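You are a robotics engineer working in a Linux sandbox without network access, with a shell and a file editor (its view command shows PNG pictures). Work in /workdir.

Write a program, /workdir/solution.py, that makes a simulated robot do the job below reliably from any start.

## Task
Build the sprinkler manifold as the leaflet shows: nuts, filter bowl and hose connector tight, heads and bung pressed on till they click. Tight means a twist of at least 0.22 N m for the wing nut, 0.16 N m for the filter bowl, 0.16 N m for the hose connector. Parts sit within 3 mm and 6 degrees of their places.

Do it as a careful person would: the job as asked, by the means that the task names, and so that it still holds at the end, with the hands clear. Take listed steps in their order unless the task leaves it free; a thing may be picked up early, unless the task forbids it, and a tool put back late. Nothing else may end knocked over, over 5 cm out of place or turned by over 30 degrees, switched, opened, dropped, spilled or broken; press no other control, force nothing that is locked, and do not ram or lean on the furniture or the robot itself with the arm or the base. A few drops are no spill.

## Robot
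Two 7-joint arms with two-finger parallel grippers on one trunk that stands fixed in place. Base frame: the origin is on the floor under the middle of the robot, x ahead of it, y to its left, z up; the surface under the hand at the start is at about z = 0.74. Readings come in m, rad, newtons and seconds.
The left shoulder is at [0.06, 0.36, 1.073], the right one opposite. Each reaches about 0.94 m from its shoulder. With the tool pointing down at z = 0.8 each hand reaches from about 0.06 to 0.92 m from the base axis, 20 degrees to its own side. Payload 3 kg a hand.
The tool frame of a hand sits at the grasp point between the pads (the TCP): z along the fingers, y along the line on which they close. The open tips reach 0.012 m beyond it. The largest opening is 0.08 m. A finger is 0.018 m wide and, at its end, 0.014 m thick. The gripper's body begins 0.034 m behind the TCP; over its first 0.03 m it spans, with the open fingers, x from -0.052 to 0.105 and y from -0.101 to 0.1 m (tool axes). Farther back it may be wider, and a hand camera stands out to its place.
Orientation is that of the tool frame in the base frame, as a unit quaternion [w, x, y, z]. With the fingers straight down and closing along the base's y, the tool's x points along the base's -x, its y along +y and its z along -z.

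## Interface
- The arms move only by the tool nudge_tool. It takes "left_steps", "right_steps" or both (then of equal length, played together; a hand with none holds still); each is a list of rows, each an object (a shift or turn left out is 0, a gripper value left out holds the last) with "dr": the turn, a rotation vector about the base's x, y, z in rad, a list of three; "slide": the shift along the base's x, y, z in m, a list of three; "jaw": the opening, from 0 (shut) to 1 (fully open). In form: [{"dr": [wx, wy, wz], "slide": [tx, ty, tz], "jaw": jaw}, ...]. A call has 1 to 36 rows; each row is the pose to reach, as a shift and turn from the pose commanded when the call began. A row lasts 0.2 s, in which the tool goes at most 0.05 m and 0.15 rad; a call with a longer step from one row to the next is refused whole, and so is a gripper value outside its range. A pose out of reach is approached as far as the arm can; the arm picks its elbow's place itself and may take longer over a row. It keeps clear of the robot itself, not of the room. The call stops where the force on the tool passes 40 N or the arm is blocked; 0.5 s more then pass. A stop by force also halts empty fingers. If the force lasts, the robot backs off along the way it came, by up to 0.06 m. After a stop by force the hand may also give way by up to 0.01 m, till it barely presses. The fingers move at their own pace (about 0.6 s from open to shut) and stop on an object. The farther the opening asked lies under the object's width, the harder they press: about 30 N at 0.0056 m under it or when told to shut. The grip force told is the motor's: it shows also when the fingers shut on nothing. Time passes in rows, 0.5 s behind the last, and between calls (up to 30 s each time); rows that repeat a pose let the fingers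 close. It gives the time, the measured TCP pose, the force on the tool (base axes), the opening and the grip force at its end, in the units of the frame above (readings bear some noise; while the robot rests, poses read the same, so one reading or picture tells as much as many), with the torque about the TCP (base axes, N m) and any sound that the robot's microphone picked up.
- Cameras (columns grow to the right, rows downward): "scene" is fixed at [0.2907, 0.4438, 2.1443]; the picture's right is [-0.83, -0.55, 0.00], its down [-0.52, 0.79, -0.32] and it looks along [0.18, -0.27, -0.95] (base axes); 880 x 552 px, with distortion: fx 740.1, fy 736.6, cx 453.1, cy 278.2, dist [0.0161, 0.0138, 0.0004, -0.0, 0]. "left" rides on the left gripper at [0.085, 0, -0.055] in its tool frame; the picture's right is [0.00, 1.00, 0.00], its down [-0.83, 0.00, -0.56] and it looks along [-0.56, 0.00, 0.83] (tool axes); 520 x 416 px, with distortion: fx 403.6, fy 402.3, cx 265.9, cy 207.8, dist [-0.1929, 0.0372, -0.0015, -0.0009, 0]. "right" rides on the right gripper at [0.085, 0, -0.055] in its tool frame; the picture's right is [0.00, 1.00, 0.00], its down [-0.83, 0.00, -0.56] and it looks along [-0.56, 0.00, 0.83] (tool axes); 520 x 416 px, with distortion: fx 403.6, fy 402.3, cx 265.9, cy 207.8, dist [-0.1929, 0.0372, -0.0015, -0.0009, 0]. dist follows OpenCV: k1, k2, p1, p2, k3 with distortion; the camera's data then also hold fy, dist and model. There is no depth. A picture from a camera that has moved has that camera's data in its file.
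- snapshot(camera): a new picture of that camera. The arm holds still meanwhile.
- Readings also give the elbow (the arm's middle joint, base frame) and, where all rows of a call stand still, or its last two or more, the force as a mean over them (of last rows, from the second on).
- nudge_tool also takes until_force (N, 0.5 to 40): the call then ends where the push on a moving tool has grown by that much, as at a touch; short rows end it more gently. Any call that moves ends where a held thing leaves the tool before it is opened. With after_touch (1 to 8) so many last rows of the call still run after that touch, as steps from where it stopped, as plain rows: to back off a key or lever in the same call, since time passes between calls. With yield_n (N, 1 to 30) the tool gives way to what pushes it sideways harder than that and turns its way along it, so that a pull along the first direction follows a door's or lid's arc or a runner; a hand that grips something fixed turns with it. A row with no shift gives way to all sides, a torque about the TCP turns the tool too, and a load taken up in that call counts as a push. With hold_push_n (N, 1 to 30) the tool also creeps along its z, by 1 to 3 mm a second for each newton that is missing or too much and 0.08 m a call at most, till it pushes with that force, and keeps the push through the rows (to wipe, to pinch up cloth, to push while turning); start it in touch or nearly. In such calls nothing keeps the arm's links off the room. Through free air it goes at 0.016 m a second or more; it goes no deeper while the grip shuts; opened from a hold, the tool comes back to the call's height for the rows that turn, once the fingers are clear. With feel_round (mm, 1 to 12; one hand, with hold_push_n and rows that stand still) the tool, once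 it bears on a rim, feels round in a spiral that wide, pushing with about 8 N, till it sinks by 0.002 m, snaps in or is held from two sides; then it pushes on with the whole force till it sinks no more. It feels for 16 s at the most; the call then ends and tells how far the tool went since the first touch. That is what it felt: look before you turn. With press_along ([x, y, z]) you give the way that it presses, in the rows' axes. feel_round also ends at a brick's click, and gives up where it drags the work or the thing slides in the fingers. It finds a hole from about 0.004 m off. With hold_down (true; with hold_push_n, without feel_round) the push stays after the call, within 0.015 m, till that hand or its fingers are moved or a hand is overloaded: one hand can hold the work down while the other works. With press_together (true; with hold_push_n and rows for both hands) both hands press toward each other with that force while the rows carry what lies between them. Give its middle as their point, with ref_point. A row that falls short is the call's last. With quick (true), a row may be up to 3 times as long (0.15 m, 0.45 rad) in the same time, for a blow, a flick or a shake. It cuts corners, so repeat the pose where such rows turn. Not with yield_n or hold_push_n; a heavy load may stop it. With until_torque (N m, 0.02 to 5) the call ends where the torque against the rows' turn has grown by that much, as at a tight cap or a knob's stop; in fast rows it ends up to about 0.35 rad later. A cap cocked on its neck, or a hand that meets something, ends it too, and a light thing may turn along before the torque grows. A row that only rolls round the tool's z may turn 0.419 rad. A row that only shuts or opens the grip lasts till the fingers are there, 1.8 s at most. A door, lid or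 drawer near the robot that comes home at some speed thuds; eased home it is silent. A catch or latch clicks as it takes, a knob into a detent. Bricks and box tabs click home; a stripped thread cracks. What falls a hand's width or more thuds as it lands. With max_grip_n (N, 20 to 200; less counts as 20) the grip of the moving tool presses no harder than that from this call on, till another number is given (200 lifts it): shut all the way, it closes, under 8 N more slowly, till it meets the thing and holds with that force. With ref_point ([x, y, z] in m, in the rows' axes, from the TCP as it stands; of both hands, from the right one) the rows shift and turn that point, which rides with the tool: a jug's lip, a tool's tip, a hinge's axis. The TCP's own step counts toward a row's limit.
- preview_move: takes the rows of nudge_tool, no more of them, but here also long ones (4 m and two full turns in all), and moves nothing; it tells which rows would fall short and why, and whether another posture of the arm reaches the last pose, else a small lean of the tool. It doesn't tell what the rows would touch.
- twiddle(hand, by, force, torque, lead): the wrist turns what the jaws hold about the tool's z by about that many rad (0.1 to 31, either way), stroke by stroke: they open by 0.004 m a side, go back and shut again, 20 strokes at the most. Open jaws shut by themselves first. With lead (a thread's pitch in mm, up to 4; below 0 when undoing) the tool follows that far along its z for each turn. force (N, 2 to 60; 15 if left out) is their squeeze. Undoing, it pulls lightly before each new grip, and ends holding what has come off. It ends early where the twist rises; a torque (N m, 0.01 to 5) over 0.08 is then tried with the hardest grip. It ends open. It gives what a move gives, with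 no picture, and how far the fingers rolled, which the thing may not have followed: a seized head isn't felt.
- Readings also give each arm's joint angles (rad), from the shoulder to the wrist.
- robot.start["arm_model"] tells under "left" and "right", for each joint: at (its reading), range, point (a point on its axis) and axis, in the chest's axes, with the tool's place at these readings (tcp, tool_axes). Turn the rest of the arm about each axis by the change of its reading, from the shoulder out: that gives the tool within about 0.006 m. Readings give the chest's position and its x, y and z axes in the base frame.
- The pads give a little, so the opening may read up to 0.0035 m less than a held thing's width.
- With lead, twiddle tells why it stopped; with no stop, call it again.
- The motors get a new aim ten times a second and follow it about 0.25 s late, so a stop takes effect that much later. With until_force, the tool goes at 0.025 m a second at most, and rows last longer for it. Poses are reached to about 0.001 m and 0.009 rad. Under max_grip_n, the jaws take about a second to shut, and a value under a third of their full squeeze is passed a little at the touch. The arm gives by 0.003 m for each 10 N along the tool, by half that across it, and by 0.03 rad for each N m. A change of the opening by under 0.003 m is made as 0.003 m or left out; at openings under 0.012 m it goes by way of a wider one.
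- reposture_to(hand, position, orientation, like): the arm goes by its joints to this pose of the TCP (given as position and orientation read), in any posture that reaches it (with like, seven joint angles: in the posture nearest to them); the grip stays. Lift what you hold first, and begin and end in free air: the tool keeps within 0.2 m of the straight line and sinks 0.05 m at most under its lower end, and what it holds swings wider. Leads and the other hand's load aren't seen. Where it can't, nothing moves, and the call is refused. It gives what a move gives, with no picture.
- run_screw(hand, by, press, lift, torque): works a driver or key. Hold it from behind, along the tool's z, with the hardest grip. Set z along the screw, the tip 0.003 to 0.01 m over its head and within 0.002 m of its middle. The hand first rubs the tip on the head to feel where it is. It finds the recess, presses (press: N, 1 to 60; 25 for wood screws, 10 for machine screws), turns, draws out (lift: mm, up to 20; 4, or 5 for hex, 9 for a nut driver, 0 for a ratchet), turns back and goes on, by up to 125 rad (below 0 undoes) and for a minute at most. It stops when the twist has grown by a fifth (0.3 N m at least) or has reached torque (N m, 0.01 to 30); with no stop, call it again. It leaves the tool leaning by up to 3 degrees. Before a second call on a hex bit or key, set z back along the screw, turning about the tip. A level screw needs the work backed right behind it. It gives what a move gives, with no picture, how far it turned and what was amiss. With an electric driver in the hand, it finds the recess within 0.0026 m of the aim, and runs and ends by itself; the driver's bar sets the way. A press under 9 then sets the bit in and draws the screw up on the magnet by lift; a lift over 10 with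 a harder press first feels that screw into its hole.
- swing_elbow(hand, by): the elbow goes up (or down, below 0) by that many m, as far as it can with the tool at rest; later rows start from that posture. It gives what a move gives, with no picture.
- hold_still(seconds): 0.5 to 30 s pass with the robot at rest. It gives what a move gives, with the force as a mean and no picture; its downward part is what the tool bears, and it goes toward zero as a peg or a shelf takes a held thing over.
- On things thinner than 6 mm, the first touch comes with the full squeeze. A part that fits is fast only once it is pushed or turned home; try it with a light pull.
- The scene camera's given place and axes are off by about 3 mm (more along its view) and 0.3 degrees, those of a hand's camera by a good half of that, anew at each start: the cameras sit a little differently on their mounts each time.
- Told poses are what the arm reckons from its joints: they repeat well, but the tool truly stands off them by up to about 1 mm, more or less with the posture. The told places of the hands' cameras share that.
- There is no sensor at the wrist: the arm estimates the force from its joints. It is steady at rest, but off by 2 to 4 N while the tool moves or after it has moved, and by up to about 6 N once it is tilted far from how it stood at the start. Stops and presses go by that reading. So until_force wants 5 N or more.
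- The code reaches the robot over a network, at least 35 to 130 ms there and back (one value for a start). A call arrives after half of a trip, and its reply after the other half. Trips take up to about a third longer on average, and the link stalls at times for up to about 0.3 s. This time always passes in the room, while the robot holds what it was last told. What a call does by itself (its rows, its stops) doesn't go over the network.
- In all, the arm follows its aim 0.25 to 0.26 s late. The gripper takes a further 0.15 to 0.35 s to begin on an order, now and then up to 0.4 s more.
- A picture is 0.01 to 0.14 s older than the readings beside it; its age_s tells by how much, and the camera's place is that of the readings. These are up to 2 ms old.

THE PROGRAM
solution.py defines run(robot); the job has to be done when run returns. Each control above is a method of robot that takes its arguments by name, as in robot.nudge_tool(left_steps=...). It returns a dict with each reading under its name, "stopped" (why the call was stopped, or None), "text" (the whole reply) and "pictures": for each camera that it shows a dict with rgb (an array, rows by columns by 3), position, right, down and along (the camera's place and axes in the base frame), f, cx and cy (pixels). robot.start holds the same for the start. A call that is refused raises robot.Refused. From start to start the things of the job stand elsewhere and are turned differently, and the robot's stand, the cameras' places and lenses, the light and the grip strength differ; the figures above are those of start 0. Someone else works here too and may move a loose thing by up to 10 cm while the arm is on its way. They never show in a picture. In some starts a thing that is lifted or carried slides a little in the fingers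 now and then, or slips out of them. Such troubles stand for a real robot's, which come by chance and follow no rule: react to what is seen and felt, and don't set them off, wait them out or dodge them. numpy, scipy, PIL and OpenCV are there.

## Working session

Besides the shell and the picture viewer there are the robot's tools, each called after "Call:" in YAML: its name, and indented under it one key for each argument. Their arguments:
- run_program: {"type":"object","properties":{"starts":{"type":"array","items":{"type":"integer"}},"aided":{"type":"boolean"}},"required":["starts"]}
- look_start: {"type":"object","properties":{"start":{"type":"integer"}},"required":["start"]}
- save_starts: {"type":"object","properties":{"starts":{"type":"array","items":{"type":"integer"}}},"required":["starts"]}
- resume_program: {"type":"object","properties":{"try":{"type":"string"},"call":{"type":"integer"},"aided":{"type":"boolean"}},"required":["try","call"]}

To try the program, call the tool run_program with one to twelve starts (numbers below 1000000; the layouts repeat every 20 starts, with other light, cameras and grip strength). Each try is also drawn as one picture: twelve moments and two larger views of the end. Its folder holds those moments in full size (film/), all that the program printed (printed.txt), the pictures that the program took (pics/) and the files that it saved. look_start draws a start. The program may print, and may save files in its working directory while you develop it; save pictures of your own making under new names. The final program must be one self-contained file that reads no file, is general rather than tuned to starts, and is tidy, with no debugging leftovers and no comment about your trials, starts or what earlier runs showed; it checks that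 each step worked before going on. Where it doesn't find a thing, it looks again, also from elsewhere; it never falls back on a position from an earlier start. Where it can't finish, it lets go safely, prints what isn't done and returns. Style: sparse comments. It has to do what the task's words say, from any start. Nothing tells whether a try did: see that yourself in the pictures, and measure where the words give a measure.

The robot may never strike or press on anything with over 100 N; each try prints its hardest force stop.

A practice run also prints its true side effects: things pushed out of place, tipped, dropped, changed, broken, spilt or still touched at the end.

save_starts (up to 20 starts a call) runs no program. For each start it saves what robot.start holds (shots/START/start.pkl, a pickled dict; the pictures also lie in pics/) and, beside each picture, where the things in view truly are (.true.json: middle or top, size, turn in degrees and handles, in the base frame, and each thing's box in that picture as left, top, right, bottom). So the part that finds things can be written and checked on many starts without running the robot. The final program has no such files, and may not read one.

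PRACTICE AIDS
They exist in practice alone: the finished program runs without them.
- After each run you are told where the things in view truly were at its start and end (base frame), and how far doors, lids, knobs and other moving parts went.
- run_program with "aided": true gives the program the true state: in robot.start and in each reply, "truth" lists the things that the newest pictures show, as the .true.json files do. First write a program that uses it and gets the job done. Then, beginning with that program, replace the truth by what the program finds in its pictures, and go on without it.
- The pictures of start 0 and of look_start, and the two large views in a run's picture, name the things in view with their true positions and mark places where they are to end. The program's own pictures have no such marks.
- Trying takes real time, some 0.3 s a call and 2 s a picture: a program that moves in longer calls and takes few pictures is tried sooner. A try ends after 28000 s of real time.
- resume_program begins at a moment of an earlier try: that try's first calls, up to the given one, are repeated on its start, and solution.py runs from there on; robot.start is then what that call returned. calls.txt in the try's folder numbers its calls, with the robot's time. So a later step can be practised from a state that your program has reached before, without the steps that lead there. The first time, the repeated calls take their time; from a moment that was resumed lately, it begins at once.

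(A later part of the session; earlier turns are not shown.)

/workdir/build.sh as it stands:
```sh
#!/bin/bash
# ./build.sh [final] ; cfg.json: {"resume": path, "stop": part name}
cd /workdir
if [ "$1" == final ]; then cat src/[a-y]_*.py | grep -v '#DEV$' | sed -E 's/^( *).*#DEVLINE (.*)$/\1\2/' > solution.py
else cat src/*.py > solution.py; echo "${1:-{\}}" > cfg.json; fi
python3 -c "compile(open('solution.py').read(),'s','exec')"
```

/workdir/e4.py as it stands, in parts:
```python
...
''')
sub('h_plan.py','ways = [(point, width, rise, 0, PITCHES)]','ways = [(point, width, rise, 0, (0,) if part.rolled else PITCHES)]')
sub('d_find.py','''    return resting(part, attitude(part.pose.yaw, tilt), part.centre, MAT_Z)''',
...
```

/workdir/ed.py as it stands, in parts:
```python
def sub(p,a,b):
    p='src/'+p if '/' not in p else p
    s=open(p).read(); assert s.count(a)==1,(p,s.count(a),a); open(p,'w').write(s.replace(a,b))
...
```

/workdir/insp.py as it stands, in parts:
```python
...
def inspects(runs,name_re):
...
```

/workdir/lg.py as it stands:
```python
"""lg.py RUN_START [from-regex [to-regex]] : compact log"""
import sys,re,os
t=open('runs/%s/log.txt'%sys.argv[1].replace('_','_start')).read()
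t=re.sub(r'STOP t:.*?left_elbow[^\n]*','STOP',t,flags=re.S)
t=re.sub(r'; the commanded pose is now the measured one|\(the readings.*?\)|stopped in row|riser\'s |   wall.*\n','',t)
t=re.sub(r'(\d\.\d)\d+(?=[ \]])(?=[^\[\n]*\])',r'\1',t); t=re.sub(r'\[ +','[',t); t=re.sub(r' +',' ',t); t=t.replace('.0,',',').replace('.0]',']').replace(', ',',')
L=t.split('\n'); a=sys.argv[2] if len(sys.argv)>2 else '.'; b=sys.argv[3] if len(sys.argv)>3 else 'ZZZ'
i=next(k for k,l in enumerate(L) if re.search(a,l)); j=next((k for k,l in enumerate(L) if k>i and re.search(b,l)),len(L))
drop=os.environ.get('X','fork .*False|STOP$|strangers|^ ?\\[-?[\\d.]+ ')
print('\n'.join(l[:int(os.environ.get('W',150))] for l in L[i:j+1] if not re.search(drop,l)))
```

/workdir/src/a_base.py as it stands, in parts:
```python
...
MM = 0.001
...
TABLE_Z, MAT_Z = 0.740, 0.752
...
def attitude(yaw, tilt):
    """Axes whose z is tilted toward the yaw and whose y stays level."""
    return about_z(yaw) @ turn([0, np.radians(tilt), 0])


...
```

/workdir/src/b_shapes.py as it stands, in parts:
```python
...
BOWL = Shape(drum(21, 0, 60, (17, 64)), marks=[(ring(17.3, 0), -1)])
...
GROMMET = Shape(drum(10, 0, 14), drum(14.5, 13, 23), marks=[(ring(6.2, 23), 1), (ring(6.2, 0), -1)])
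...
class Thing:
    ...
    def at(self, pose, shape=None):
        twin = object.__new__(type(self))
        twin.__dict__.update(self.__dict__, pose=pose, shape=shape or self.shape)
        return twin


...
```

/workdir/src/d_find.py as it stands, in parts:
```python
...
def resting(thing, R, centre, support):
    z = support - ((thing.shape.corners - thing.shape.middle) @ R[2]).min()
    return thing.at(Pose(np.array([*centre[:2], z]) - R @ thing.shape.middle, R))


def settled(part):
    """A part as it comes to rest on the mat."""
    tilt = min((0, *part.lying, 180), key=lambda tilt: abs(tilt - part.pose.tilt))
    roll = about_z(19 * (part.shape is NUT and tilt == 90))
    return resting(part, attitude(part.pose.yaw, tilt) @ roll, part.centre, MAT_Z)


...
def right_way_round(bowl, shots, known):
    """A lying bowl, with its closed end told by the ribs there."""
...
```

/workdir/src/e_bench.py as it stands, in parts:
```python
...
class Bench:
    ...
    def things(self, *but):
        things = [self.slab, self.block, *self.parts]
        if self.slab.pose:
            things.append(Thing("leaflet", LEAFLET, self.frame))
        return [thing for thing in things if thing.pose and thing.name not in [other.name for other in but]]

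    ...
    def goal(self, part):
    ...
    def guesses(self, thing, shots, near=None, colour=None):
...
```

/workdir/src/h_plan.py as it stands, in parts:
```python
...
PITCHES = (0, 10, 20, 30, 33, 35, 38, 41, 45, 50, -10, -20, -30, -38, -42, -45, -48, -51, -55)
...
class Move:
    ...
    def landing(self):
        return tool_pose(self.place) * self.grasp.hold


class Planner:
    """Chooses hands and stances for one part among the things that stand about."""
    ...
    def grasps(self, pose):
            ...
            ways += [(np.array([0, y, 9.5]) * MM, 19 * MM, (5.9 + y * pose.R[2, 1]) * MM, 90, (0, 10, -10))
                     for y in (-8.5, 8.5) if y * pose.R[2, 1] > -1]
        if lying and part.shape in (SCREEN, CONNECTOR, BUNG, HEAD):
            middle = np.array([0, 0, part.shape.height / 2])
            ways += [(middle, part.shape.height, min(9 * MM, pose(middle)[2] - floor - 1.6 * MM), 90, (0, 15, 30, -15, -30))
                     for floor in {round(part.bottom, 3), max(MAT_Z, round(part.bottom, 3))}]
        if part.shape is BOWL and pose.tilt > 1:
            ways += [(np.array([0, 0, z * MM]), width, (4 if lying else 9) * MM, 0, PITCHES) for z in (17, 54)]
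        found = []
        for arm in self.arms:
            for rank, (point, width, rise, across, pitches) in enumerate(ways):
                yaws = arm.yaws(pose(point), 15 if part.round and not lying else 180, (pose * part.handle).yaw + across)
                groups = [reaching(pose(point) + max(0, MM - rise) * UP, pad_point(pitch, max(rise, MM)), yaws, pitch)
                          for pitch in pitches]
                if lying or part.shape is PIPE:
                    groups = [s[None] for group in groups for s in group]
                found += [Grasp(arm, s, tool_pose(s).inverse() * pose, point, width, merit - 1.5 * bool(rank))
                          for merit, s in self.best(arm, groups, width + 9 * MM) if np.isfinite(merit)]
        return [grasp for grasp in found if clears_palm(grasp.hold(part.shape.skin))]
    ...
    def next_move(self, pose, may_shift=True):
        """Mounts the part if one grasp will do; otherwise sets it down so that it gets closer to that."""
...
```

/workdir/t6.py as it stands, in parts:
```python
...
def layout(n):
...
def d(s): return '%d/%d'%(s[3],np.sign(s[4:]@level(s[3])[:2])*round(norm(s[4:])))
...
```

```bash
cd /workdir && tail -c +28850 src/i_job.py; cat src/g_arm.py src/z_dev.py; cat t6.py insp.py
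```

```text
t):
        if self.stale:
            self.survey()
        if part.mounted:
            self.height_of(part)
        self.fasten(part, None if part.mounted else self.bring(part))
        part.done, self.bench.snags = True, []

    def build(self):
        if self.bench.slab.pose or self.attempt(self.begin, 2):  #DEVLINE if self.attempt(self.begin, 2):
            for part in self.bench.parts:
                if part.done: continue  #DEV
                self.checkpoint(part)  #DEV
                if not self.attempt(partial(self.mount, part), 8):
                    break
        for arm in self.arms:
            self.attempt(partial(self.park, arm), 3)


def run(robot):
    job = Job(robot)
    job = dev_hook(job)  #DEV
    job.build()
    note("END", job.robot.n, max(a.reply["t"] for a in job.arms))  #DEV
    undone = [part.name for part in job.bench.parts if not part.done]
    if undone:
        print("Not done:", ", ".join(undone))
    for part in job.bench.parts:
        if part.done and part.clicks and not part.clicked:
            print(f"The {part.name} is pressed down, but no click was heard.")
# ---------------------------------------------------------------- arms

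def stance_of(pose, near_yaw):
    lean = unit(pose.axis[:2]) * np.degrees(np.arccos(np.clip(-pose.R[2, 2], -1, 1)))
    upright = turn(np.radians([-lean[1], lean[0], 0])) @ pose.R
    return np.array([*pose.p, near_yaw + wrap(heading(upright[:, 1]) - 90 - near_yaw), *lean])


class Arm:
    def __init__(self, robot, side):
        self.robot, self.side = robot, side
        self.sign = 1 if side == "left" else -1
        model = robot.start["arm_model"][side]
        chest = Pose(robot.start["chest position"], np.array(robot.start["chest axes"]).T)
        self.q0, self.limits = np.array(model["at"]), np.array(model["range"])
        self.points, self.axes = chest(model["point"]), unit(np.array(model["axis"]) @ chest.R.T)
        self.home = chest * Pose(model["tcp"], np.array(model["tool_axes"]).T)
        self.shoulder = self.points[0]
        self.mount = Pose()
        self.part = self.hold = self.grasp = None
        self.touching = self.parked = self.snapped = False
        self.read(robot.start)
        self.at, self.doubt = stance_of(self.pose, 0), 1.0

    def read(self, reply):
        w, x, y, z = reply[self.side + "_orientation"]
        self.pose = Pose(reply[self.side + "_position"], Rotation.from_quat([x, y, z, w]).as_matrix())
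        self.opening = reply[self.side + "_opening"]
        self.joints = np.array(reply[self.side + "_joint angles"])
        self.force = np.array(reply[self.side + "_force"])
        self.torque = np.array(reply[self.side + "_ft_torque"])  #DEV
        self.stopped = reply["stopped"] or ""
        self.snapped |= any(sound in str(reply.get("heard", "")) for sound in ("snap", "click"))
        self.reply = reply  #DEV
        if reply.get("heard"): note("   heard", reply["heard"], reply["t"])  #DEV

    @property
    def load(self):
        return [self.part.at(self.pose * self.hold, self.grasp.shape)] if self.part else []

    @property
    def contorted(self):
        """Whether the elbow has drifted sideways or the wrist has flipped."""
        return abs(self.joints[2]) > 1 - 0.4 * abs(self.joints[1]) or self.joints[5] < 0.1

    def bearing(self, p):
        return heading(np.asarray(p) - self.shoulder)

    def yaws(self, p, step, through=0.0):
        """The yaws within the wrist's range at a place."""
        middle = self.bearing(p) - 45 * self.sign
        yaws = through + step * np.arange(-720 // step, 720 // step)
        return yaws[np.abs(yaws - middle) < 165]

    def forward(self, q):
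        n = len(q)
        R, t = np.tile(np.eye(3), (n, 1, 1)), np.zeros((n, 3))
        points, axes = np.zeros((n, 7, 3)), np.zeros((n, 7, 3))
        for j in range(7):
            points[:, j], axes[:, j] = R @ self.points[j] + t, R @ self.axes[j]
            R = R @ turn(np.outer(q[:, j] - self.q0[j], self.axes[j]))
            t = points[:, j] - R @ self.points[j]
        return R @ self.home.p + t, R @ self.home.R, points, axes

    def solve(self, stances):
        """Elbow-up joint angles for each stance, the error that is left, and the joints' places and axes."""
        p, goal = stances[:, :3], tool_axes(stances)
        swing = self.bearing(p - 0.2 * goal[:, :, 2])
        q = np.tile([0.0, 0.5, 0.0, 1.7, 0.0, 0.9, 0.0], (len(p), 1))
        q[:, 0] = np.radians(swing) * self.axes[0, 2]
        q[:, 6] = np.radians(stances[:, 3] - swing) * np.sign(self.axes[6, 2])
        ease = np.array([1, 1, 0.15, 1, 1, 1, 1])
        for _ in range(20):
            tcp, R, points, axes = self.forward(q)
            error = np.hstack([p - tcp, 0.2 * rotvec(goal @ R.transpose(0, 2, 1))])
            J = np.concatenate([np.cross(axes, tcp[:, None] - points), 0.2 * axes], 2) * ease[:, None]
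            step = (J @ np.linalg.solve(J.transpose(0, 2, 1) @ J + 2e-4 * np.eye(6), error[..., None]))[..., 0] * ease
            q += step / np.maximum(1, np.abs(step).max(1, keepdims=True) / 0.4)
            q[:, 3] = np.maximum(q[:, 3], 0.55)
        return q, norm(error), points, axes

    def postures(self, stances):
        """How strained the arm is in each stance (over 1: too much), and points in its wrist."""
        q, error, points, axes = self.solve(stances)
        margin = np.minimum(q - self.limits[:, 0], self.limits[:, 1] - q).min(1)
        strain = np.max([error / MM, (0.5 - margin) / 0.36, (1.0 - q[:, 3]) / 0.3,
                         (0.75 - q[:, 5]) / 0.4, (np.abs(q[:, 4]) - 1.0) / 0.6], axis=0)
        flange, wrist, sideways = stances[:, :3] - 0.2 * tool_axes(stances)[:, :, 2], points[:, 5], 0.05 * axes[:, 5]
        return strain, np.stack([flange, wrist + sideways, wrist - sideways, 0.7 * wrist + 0.3 * points[:, 3]], 1)

    def send(self, path, jaw=None, **options):
        """Runs one call and returns the rest of the path, if it was cut short.

        Rows count from the commanded pose, which is tracked here and corrected by the readings.
        """
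        turns = rotvec(tool_axes(path) @ tool_axes(self.at).T)
        rows = [{"slide": (s[:3] - self.at[:3]).tolist(), "dr": dr.tolist()} for s, dr in zip(path, turns)]
        if jaw is not None:
            rows[0]["jaw"] = float(np.clip(jaw / 0.08, 0, 1))
        self.parked = False
        self.read(self.robot.nudge_tool(**{self.side + "_steps": rows}, **options))
        away = norm(path[:, :3] - self.pose.p) + np.abs(wrap(path[:, 3] - stance_of(self.pose, 0)[3])) * 2 * MM
        measured = stance_of(self.pose, path[away.argmin(), 3] if self.stopped else path[-1, 3])
        error = measured - path[-1]
        if not self.stopped and not self.touching and (norm(error[:3]) > 0.008 or norm(error[3:]) > 4):
            self.stopped = FELL_SHORT
        if self.stopped:
            self.at, self.doubt = measured, 1.0
        else:
            share = 0 if self.touching else self.doubt / (self.doubt + 1)
            self.at, self.doubt = path[-1] + share * error, self.doubt * (1 - share) + 0.03
        if SLIPPED in self.stopped and self.part:
            raise Trouble(f"the {self.part.name} slipped out of the hand")
        return path[away.argmin():]

    def move(self, *stations, jaw=None, step=0.03, angle=7.5, **options):
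        """Goes through the stations; returns whether a touch or a twist that was asked for stopped it."""
        path, repeats = between([self.at, *stations], step, angle), 0
        while len(path):
            rest, path = self.send(path[:36], jaw, **options), path[36:]
            if "limit" in self.stopped: note("  FORCE", self.stopped[20:90])  #DEV
            if "asked" in self.stopped or ("force" in self.stopped and "until_force" in options):
                return True
            lagging = self.stopped == FELL_SHORT and norm(self.force) < 14
            nearly = lagging and len(between([self.at, rest[-1]], 0.005, 3)) < 6
            if self.stopped: note("  STOP", self.stopped[:90], self.at, rest[-1], self.joints, self.force)  #DEV
            if (nearly or SLIPPED in self.stopped) and repeats < 2:
                path, repeats = between([self.at, *rest, *path], step, angle), repeats + 1
            elif self.stopped:
                raise Trouble(f"the {self.side} arm was stopped: {self.stopped}")
        return False

    def reposture(self, s):
        x, y, z, w = Rotation.from_matrix(tool_axes(s)).as_quat().tolist()
        like = self.solve(s[None])[0][0].tolist()
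        self.read(self.robot.reposture_to(hand=self.side, position=s[:3].tolist(), orientation=[w, x, y, z], like=like))
        self.at, self.doubt = stance_of(self.pose, s[3]), 1.0

    def bear_down(self, force):
        self.send(np.tile(self.at, (12, 1)), hold_push_n=force, press_along=[0, 0, -1])
        self.at, self.doubt = stance_of(self.pose, self.at[3]), 1.0

    def rise(self, by, **options):
        return self.move(moved(self.at, by * UP), **options)

    def roll(self, yaw):
        self.move(np.r_[self.at[:3], yaw, self.at[4:]], angle=20)

    def jaws(self, opening, **options):
        self.send(self.at[None], opening, **options)

    def let_go(self, opening):
        self.part = self.hold = None
        self.jaws(opening)
        self.touching = False




import os, pickle, json, sys, time  #DEVFILE
CFG = json.load(open('/workdir/cfg.json'))
LOG = open('log.txt', 'w')


class Counted:
    def __init__(self, robot):
        self.robot, self.n = robot, 0
        self.start, self.Refused = robot.start, robot.Refused

    def __getattr__(self, name):
        def call(**k):
            self.n += 1
            return getattr(self.robot, name)(**k)
        return call


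def plain(v):
    return ('Pose', v.p, v.R) if isinstance(v, Pose) else v


def unplain(v):
    return Pose(*v[1:]) if isinstance(v, tuple) and len(v) == 3 and isinstance(v[0], str) and v[0] == 'Pose' else v


def state_of(job):
    b = job.bench
    pack = lambda o, skip: {k: plain(v) for k, v in o.__dict__.items() if k not in skip}
    return dict(n=job.robot.n, frame=plain(b.frame), tints=dict(b.tints), things=[pack(t, ('shape',)) for t in (b.slab, b.block, *b.parts)],
                arms=[dict(pack(a, ('robot', 'part', 'reply', 'grasp')), held=a.part and a.part.name, g=a.part and (a.grasp.stance, a.grasp.point, a.grasp.width, a.grasp.score), t=a.reply['t']) for a in job.arms])


def restore(bench, arms, S):
    bench.frame, bench.tints = unplain(S['frame']), S['tints']
    for t, d in zip((bench.slab, bench.block, *bench.parts), S['things']):
        t.__dict__.update({k: unplain(v) for k, v in d.items() if k in ('pose', 'mounted', 'done', 'clicked', 'score')})
    for a, d in zip(arms, S['arms']):
        a.__dict__.update({k: unplain(v) for k, v in d.items()})
        a.part = next((p for p in bench.parts if p.name == d['held']), None); a.reply = {'t': d['t']}
        if a.part:
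            g = d.get('g') or (a.at, np.array([0, 0, a.part.grip[0]]), a.part.grip[1], 0.7)
            a.grasp = Grasp(a, g[0], a.hold, g[1], g[2], 0, a.part.shape.squeezed(a.hold.R[1], a.opening / .029) if a.part.shape is GROMMET else a.part.shape, g[3])


def checkpoint(job, part):
    note('==', part.name, 'call', job.robot.n, 't', max(a.reply['t'] for a in job.arms), 'cpu', round(time.process_time()))
    pickle.dump(state_of(job), open('cp_%d.pkl' % job.robot.n, 'wb'))
    if part.name == CFG.get('stop'): raise Trouble('dev stop')


def keep(job, arm, picture):
    LOG.write('[%d]' % job.robot.n)
    job.pics = getattr(job, 'pics', 0) + 1
    pickle.dump((job.pics, arm.side, {k: v for k, v in picture.items() if k != 'rgb'}, state_of(job)), open('shots.pkl', 'ab'))


Job.checkpoint, Job.keep = checkpoint, keep
_Job = Job
_init = Job.__init__


def init(self, robot):
    robot = Counted(robot)
    if 'arm_model' in robot.start and not CFG.get('resume'):
        return _init(self, robot)
    S = pickle.load(open(CFG['resume'], 'rb'))
    self.robot, self.bench, self.arms = robot, Bench(), [object.__new__(Arm) for _ in range(2)]
    restore(self.bench, self.arms, S); robot.n = S['n']
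    for a in self.arms: a.robot = robot
    self.stale = self.troubled = False


Job.__init__ = init


def dev_hook(job):
    if CFG.get('exp'):
        exec(compile(open('/workdir/' + CFG['exp']).read(), 'exp', 'exec'), globals())
        if not experiment(job):
            for p in job.bench.parts: p.done = True
    return job
from vis import *
import sys
D=dataset()
class Rb: pass
def layout(n):
    rb=Rb(); rb.start=pickle.load(open('shots/%d/start.pkl'%n,'rb'))
    T=list(D[n+20]['T']) if n+20 in D else []
    for f in glob.glob('shots/%d/pics/*.true.json'%n):
        for t in json.load(open(f))['things']:
            if not any(k['name']==t['name'] and norm(np.array(k['centre'])-t['centre'])<0.012 for k in T): T.append(t)
    B=Bench(); by=lambda n:[t for t in T if t['name']==n]
    if by('mounting slab'): t=by('mounting slab')[0]; c=np.array(t['centre']); yaw=t['yaw']
    else:
        r=(by('long riser')+by('medium riser'))[0]; yaw=r['yaw']; c=np.array(r['centre'])-(0.295 if r['name'][0]=='l' else 0.235)*level(yaw)-0.035*level(yaw+90)
    yaw=wrap(yaw+90,180)-90
    B.frame=B.slab.pose=Pose([*c[:2],MAT_Z],about_z(yaw)); B.block.pose=B.frame*Pose([0.295,0.035,0])
    used=[]
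    for p in B.parts:
        c=[t for t in by(tname(p.name)) if not any(t is u for u in used)]
        if not c: continue
        t=c[0]; used.append(t); yw=t['yaw']
        if p.shape is NUT: yw-=90
        tilt=t['tilt'] if t['tilt'] in(0,180) else p.lying[0]
        sup=t['foot_top_z'][0] if tilt in(0,180) else (MAT_Z if abs(B.frame.inverse()(t['centre'])[0])<0.455 else TABLE_Z)
        p.pose=resting(p,attitude(yw,tilt),np.array(t['centre']),sup).pose
    if not B.pipe.pose: B.pipe.pose=B.frame*Pose([0,-0.15,0])
    return B,[Arm(rb,s) for s in('left','right')]
def d(s): return '%d/%d'%(s[3],np.sign(s[4:]@level(s[3])[:2])*round(norm(s[4:])))
if __name__=='__main__':
  for n in [int(a) for a in sys.argv[1].split(',')]:
    B,A=layout(n); t0=time.time(); out=[]
    for p in B.parts:
        o=p.name.replace("riser's ",'')+':'
        J=object.__new__(Job); J.bench,J.arms=B,A
        if p.pose:
            J.inspect=lambda q:None
            def pick(q,m):
                global o,cur
                cur=q,m
                if q is not p: o+=' [%s]'%q.name
                if m.merit<3 or not m.final or norm(m.place[4:])>21: o+=' %s %s>%s m%.1f'%(m.grasp.arm.side[0],d(m.grasp.stance),d(m.place),m.merit)+'E'*int(m.grasp.endwise)
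            def set_down(a,pl):
                global o
                q,m=cur; q.pose=settled(q.at(m.landing)).pose; o+=' @%d,%d'%tuple(B.frame.inverse()(q.centre)[:2]*1000)+('LYING' if q.pose.tilt>1 else ' t%d'%m.landing.tilt)
            J.pick,J.set_down,J.insert=pick,set_down,lambda a,b:None
            try: J.bring(p)
            except Trouble as e: o+=' NONE'
        p.mounted=True
        p.pose=B.goal(p); P=Planner(B,A,p)
        if p.shape is NUT: r=Planner(B,A,p,(B.slab,B.pipe)).fork_stroke(); o+=' FORK '+(str((r[0].side[0],r[1].keywords['lean'],int(r[2]))) if r else 'NONE')
        if p.shape in(BOWL,CONNECTOR): r=P.gripping_stroke(); o+=' TURN '+(str((r[0].side[0],r[1].keywords['pitch'],int(r[2]),int(r[3]))) if r else 'NONE')
        if p.push and not P.pressing(): o+=' NOPRESS'
        if not o.endswith(':'): out.append(o)
    print(n,np.round(B.frame.p[:2],2),'%.0fs'%(time.time()-t0),' | '.join(out),flush=True)
from rp import *
import re
def inspects(runs,name_re):
    for f in sorted(glob.glob('runs/%s/log.txt'%runs)):
        L=re.findall(r"\[(\d+)\](?:  untwist[^\n]*\n)*\[(\d+)\] inspect ([^\[]*) (\[.*)",open(f).read())
        L=[l for l in L if re.search(name_re,l[2])]
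        if not L: continue
        R=records(f.split('/')[1])
        for a,b,name,res in L:
            B,A,arm,s2=world(R[int(b)]); s1=world(R[int(a)])[3]
            m=re.match(r'\[\(([\d.]+), (\d+), (-?\d+)',res)
            yield f.split('start')[1][:3]+':'+b,B,next(p for p in B.parts if p.name==name),[s1,s2],m and tuple(map(float,m.groups()))
```

```bash
cd /workdir && cat src/f_room.py; cat l1.sh; cat ed.py
```

```text
# ---------------------------------------------------------------- room for the hand

class Relief:
    """Heights of things round a place, widened by each of some margins (mm)."""

    def __init__(self, things, centre, half=0.2, cell=MM, margins=(1, 2, 3, 5, 8)):
        self.origin, self.cell = np.array(centre[:2]) - half, cell
        count = int(2 * half / cell)
        top = np.zeros((count, count), np.float32)
        for thing in things:
            for piece, planes in zip(thing.shape.pieces, thing.shape.planes):
                cells = (thing.pose(piece)[:, :2] - self.origin) / cell
                (i, j), (k, m) = np.clip([cells.min(0) - 1, cells.max(0) + 2], 0, count).astype(int)
                xy = np.stack(np.mgrid[i:k, j:m], -1) * cell + self.origin
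                normals = planes[:, :3] @ thing.pose.R.T
                side = xy @ normals[:, :2].T + planes[:, 3] - normals @ thing.pose.p - norm(normals[:, :2]) * cell / 2
                rise = np.where(np.abs(normals[:, 2]) < 1e-6, 1e-6, normals[:, 2])
                upper, lower = (-side / rise)[..., rise > 0].min(-1), (-side / rise)[..., rise < 0].max(-1)
                upper = np.minimum(upper, thing.pose(piece)[:, 2].max())
                top[i:k, j:m] = np.maximum(top[i:k, j:m], np.where(upper >= lower, upper, 0))
        self.tops = {}
        for margin in margins:
            width = 2 * round(margin * MM / cell) + 1
            self.tops[margin] = cv2.dilate(top, cv2.getStructuringElement(cv2.MORPH_ELLIPSE, (width, width)))

    def gaps(self, points, margin):
        cells = ((points[..., :2] - self.origin) / self.cell + 0.5).astype(int).clip(0, len(self.tops[margin]) - 1)
        return (points[..., 2] - self.tops[margin][cells[..., 0], cells[..., 1]]).min(-1)

    def room(self, points, rise):
        """For each cloud of points the widest margin it keeps sideways; rise is the share kept below."""
        room, left = np.zeros(len(points)), np.arange(len(points))
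        for margin in self.tops:
            left = left[self.gaps(points[left], margin) > (0.6 + rise * margin) * MM]
            room[left] = margin
        return room


def overall_relief(things):
    return Relief(things, (0.7, 0), 0.8, 4 * MM, (12, 32, 64))


def placed(points, stances):
    axes = tool_axes(stances).transpose(0, 2, 1).astype(np.float32)
    return points.astype(np.float32) @ axes + stances[:, None, :3].astype(np.float32)


def finger_skin(opening):
    return np.vstack([finger.pose(FINGER.skin) for finger in fingers(Pose(), opening)])


def clears_palm(points):
    return not ((points[:, 2] < -33 * MM) & (np.abs(points[:, 0]) < 22 * MM)).any()


def pad_point(pitch, rise):
    """The middle of a pad at a height over its lowest corner, in the tool frame."""
    sin, cos = np.sin(np.radians(abs(pitch))) + 1e-6, np.cos(np.radians(pitch))
    rise = min(rise / MM, 9 * (sin + cos)) + 0.01
    inset = (min(18, rise / sin) + max(0, (rise - 18 * cos) / sin)) / 2
    return np.array([np.copysign(9 - inset, pitch) if inset < 9 else 0, 0, 12 - (rise - inset * sin) / cos]) * MM


#!/bin/bash
X=${X:-'strangers|hover|fork .*False|^ ?\[-?[\d.]+ '} W=${W:-125} python3 lg.py "$@" | sed -E 's/^ push/;/; s/^ pressed/;P/; s/np.float64//g' | tr '\n' ' ' | sed 's/==/\n/g; s/  */ /g' | cut -c1-${C:-1500}; echo
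def sub(p,a,b):
    p='src/'+p if '/' not in p else p
    s=open(p).read(); assert s.count(a)==1,(p,s.count(a),a); open(p,'w').write(s.replace(a,b))
def span(p,a,b,new):
    p='src/'+p if '/' not in p else p
    s=open(p).read(); i=s.index(a); j=s.index(b,i) if b else len(s); open(p,'w').write(s[:i]+new+s[j:])
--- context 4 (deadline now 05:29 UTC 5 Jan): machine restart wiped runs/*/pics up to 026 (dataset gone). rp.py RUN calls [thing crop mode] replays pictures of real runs
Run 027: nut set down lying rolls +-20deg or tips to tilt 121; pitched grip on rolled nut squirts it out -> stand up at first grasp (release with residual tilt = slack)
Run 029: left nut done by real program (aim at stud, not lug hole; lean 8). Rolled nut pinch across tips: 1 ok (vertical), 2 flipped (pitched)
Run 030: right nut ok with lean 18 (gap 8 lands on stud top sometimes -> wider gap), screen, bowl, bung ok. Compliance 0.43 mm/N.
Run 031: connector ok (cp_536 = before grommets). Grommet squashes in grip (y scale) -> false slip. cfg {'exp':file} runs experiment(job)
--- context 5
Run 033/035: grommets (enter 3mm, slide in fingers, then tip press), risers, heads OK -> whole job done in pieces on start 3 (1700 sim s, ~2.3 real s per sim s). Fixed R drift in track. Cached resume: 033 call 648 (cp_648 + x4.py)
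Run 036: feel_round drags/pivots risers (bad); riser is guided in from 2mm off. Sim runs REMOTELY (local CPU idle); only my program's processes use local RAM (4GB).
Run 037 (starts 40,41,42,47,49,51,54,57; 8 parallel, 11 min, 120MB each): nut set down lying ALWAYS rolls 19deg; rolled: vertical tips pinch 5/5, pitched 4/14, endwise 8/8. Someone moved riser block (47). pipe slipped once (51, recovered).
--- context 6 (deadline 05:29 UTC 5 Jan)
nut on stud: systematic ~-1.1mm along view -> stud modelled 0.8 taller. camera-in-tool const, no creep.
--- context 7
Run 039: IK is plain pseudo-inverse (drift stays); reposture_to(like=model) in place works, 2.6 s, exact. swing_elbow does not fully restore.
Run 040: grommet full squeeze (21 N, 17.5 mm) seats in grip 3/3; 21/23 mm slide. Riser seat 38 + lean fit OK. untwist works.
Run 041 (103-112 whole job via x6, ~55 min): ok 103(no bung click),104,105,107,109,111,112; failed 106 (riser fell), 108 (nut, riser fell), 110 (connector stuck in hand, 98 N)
```

```bash
cd /workdir && cat > e7.py <<'EOF'
from ed import *
sub('h_plan.py',"""        found = []
        for arm in self.arms:
            for rank,""","""        if part.shape is GROMMET and pose.tilt > 179:
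            ways.append((np.array([0, 0, 6 * MM]), 20 * MM, 6 * MM, 0, PITCHES))
        found = []
        for arm in self.arms:
            for rank,""")
EOF
python3 e7.py; cat t24.py; cat vis.py | head -20; cat py
```

```text
from rp import *
R=records('040_start102')
for k in (50,52,55):
    B,A,arm,shot=world(R[k]); print(k,arm.side,[(a.at.round(3),a.parked) for a in A],B.parts[-2].centre)
from dev import *
import time
for _f in sorted(glob.glob('src/[a-y]_*.py')): exec(compile(open(_f).read(),_f,'exec'))
def mkshot(x,mount=None):
    p=dict(x['pic']); p['rgb']=cv2.imread(x['file'])[:,:,::-1]
    return Shot(p,mount or Pose(),fingers(Pose(x['p'],x['R']),x['open']))
def tname(n):
    for k,v in (('grommet','rubber grommet'),('nut','wing nut'),('bung','flushing bung'),('pipe','manifold pipe'),('slab','mounting slab')):
        if n.endswith(k): return v
    return n.replace(' head',' sprinkler head')
def overlay(shot,things,others=(),scale=2,crop=None,gamma=1.0):
    im=cv2.resize(shot.rgb[:,:,::-1],None,fx=scale,fy=scale,interpolation=cv2.INTER_CUBIC)
    if gamma!=1: im=(255*(im/255.)**gamma).astype(np.uint8)
    for t in things:
        _,px,_=shot.contour(t,[o for o in list(things)+list(others) if o is not t])
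        for p in px: cv2.circle(im,tuple((((p+0.5)*scale-0.5)*8).round().astype(int)),5,(255,255,0),-1,cv2.LINE_AA,3)
    if crop:
        c=(shot.project(things[0].centre)*scale).astype(int); h=crop*scale
        im=cv2.copyMakeBorder(im,2*h,2*h,2*h,2*h,cv2.BORDER_CONSTANT); c=c.clip(-h,np.array(shot.size)*scale+h)+2*h; im=im[c[1]-h:c[1]+h,c[0]-h:c[0]+h]
    return im[::-1,::-1].copy()
#!/bin/bash
cd /workdir; PYTHONPATH=/workdir:$PYTHONPATH OMP_NUM_THREADS=1 OPENBLAS_NUM_THREADS=1 exec python3 "$@"
```

```bash
cd /workdir && cat > t25.py <<'EOF'
from t6 import *
for n in (2,9):
    B,A=layout(n)
    for idx in (7,):
        p=B.parts[idx]
        for q in B.parts[:idx]: q.mounted=True; q.pose=B.goal(q)
        for spot in ((0.1,-0.13),(-0.25,-0.12)):
            p.pose=resting(p,attitude(30,180),B.frame([*spot,0.01]),MAT_Z).pose
            out=[]
            for _ in range(4):
                m=Planner(B,A,p).next_move(p.pose)
                if not m: out.append(None); break
                out.append((m.grasp.arm.side,d(m.grasp.stance),d(m.place),round(m.merit,1),m.final,round(m.landing.tilt)))
                if m.final: break
                p.pose=settled(p.at(m.landing)).pose
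            print(n,p.name,spot,out,flush=True)
EOF
time ./py t25.py
cat > t26.py <<'EOF'
from insp import *
for runs,name in (('042_start115','bung'),('042_start113','bung|bowl'),('042_start122','bowl'),('042_start118','bowl')):
    for tag,B,p,shots,old in inspects(runs,name):
        g=B.guesses(p,shots,p.centre)
        s=' '.join('%.2f/t%d/y%d'%(a,b.pose.tilt,b.pose.yaw) for a,b in g[:2])
        if g and p.shape is BOWL and 1<g[0][1].pose.tilt<179:
            q=right_way_round(p.at(g[0][1].pose),shots,B.things(p)); s+=' -> y%d'%q.pose.yaw
        print(tag,p.name,old,s,flush=True)
EOF
time ./py t26.py
```

```text
2 short riser's grommet (0.1, -0.13) [('right', '135/-48', '0/42', np.float64(3.5), False, 90), ('right', '0/30', '120/-56', np.float64(4.5), False, 4), ('right', '44/0', '45/0', np.float64(8.3), True, 0)]
2 short riser's grommet (-0.25, -0.12) [('right', '15/38', '150/-52', np.float64(3.7), False, 90), ('right', '150/-45', '120/37', np.float64(4.5), False, 8), ('right', '44/0', '45/0', np.float64(8.3), True, 0)]
9 short riser's grommet (0.1, -0.13) [('left', '0/41', '-120/-49', np.float64(3.8), False, 90), ('left', '-119/-51', '-120/35', np.float64(4.6), False, 4), ('right', '30/0', '30/0', np.float64(8.4), True, 0)]
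9 short riser's grommet (-0.25, -0.12) [('right', '0/38', '150/-52', np.float64(3.6), False, 90), ('right', '150/-45', '120/37', np.float64(4.1), False, 8), ('right', '29/0', '30/0', np.float64(8.4), True, 0)]
115:451 bung None 0.83/t0/y0
115:467 bung None 0.83/t0/y0
115:483 bung None 0.81/t0/y0
115:499 bung None 0.83/t0/y0
115:515 bung None 0.83/t0/y0
115:531 bung None 0.83/t0/y0
115:547 bung None 0.83/t0/y0
115:563 bung (0.62, 0.0, 0.0) 0.81/t0/y0
113:314 filter bowl (0.79, 90.0, -184.0) 0.79/t89/y-184 -> y-184
113:329 filter bowl (0.74, 90.0, 6.0) 0.74/t89/y5 -> y-174
113:345 filter bowl (0.78, 90.0, 5.0) 0.78/t89/y4 -> y4
113:360 filter bowl (0.8, 90.0, -175.0) 0.80/t89/y-174 -> y-174
113:378 filter bowl (0.84, 0.0, 0.0) 0.84/t0/y0
113:446 bung None 0.81/t0/y0
113:462 bung (0.62, 0.0, 0.0) 0.82/t0/y0
122:331 filter bowl (0.83, 90.0, -139.0) 0.83/t89/y-138 -> y-138
122:346 filter bowl (0.74, 90.0, 5.0) 0.74/t89/y5 -> y-174
122:364 filter bowl (0.79, 180.0, 0.0) 0.79/t180/y0
122:369 filter bowl (0.81, 180.0, 0.0) 0.81/t180/y0
122:374 filter bowl (0.81, 180.0, 0.0) 0.81/t180/y0
122:379 filter bowl (0.82, 180.0, 0.0) 0.82/t180/y0
122:384 filter bowl (0.81, 180.0, 0.0) 0.81/t180/y0
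122:389 filter bowl (0.81, 180.0, 0.0) 0.81/t180/y0
122:394 filter bowl (0.82, 180.0, 0.0) 0.82/t180/y0
122:399 filter bowl (0.81, 180.0, 0.0) 0.81/t180/y0
118:351 filter bowl (0.84, 90.0, -166.0) 0.84/t89/y-165 -> y-165
118:366 filter bowl (0.78, 90.0, -178.0) 0.78/t89/y-177 -> y-177
118:382 filter bowl (0.81, 0.0, 0.0) 0.81/t0/y0
real	0m14.680s
user	0m14.070s
sys	0m0.592s

real	0m8.008s
user	0m7.900s
sys	0m0.104s
```

```bash
cd /workdir && ./build.sh && cat cfg.json && wc solution.py && free -m && df -h /workdir | tail -1 && du -sh runs
```

```text
{}
  2102  12555 104817 solution.py
               total        used        free      shared  buff/cache   available
Mem:            3984         375        3441          13         408        3609
Swap:              0           0           0
/dev/vda        252G  3.5G   78G   5% /
1.9G	runs
```

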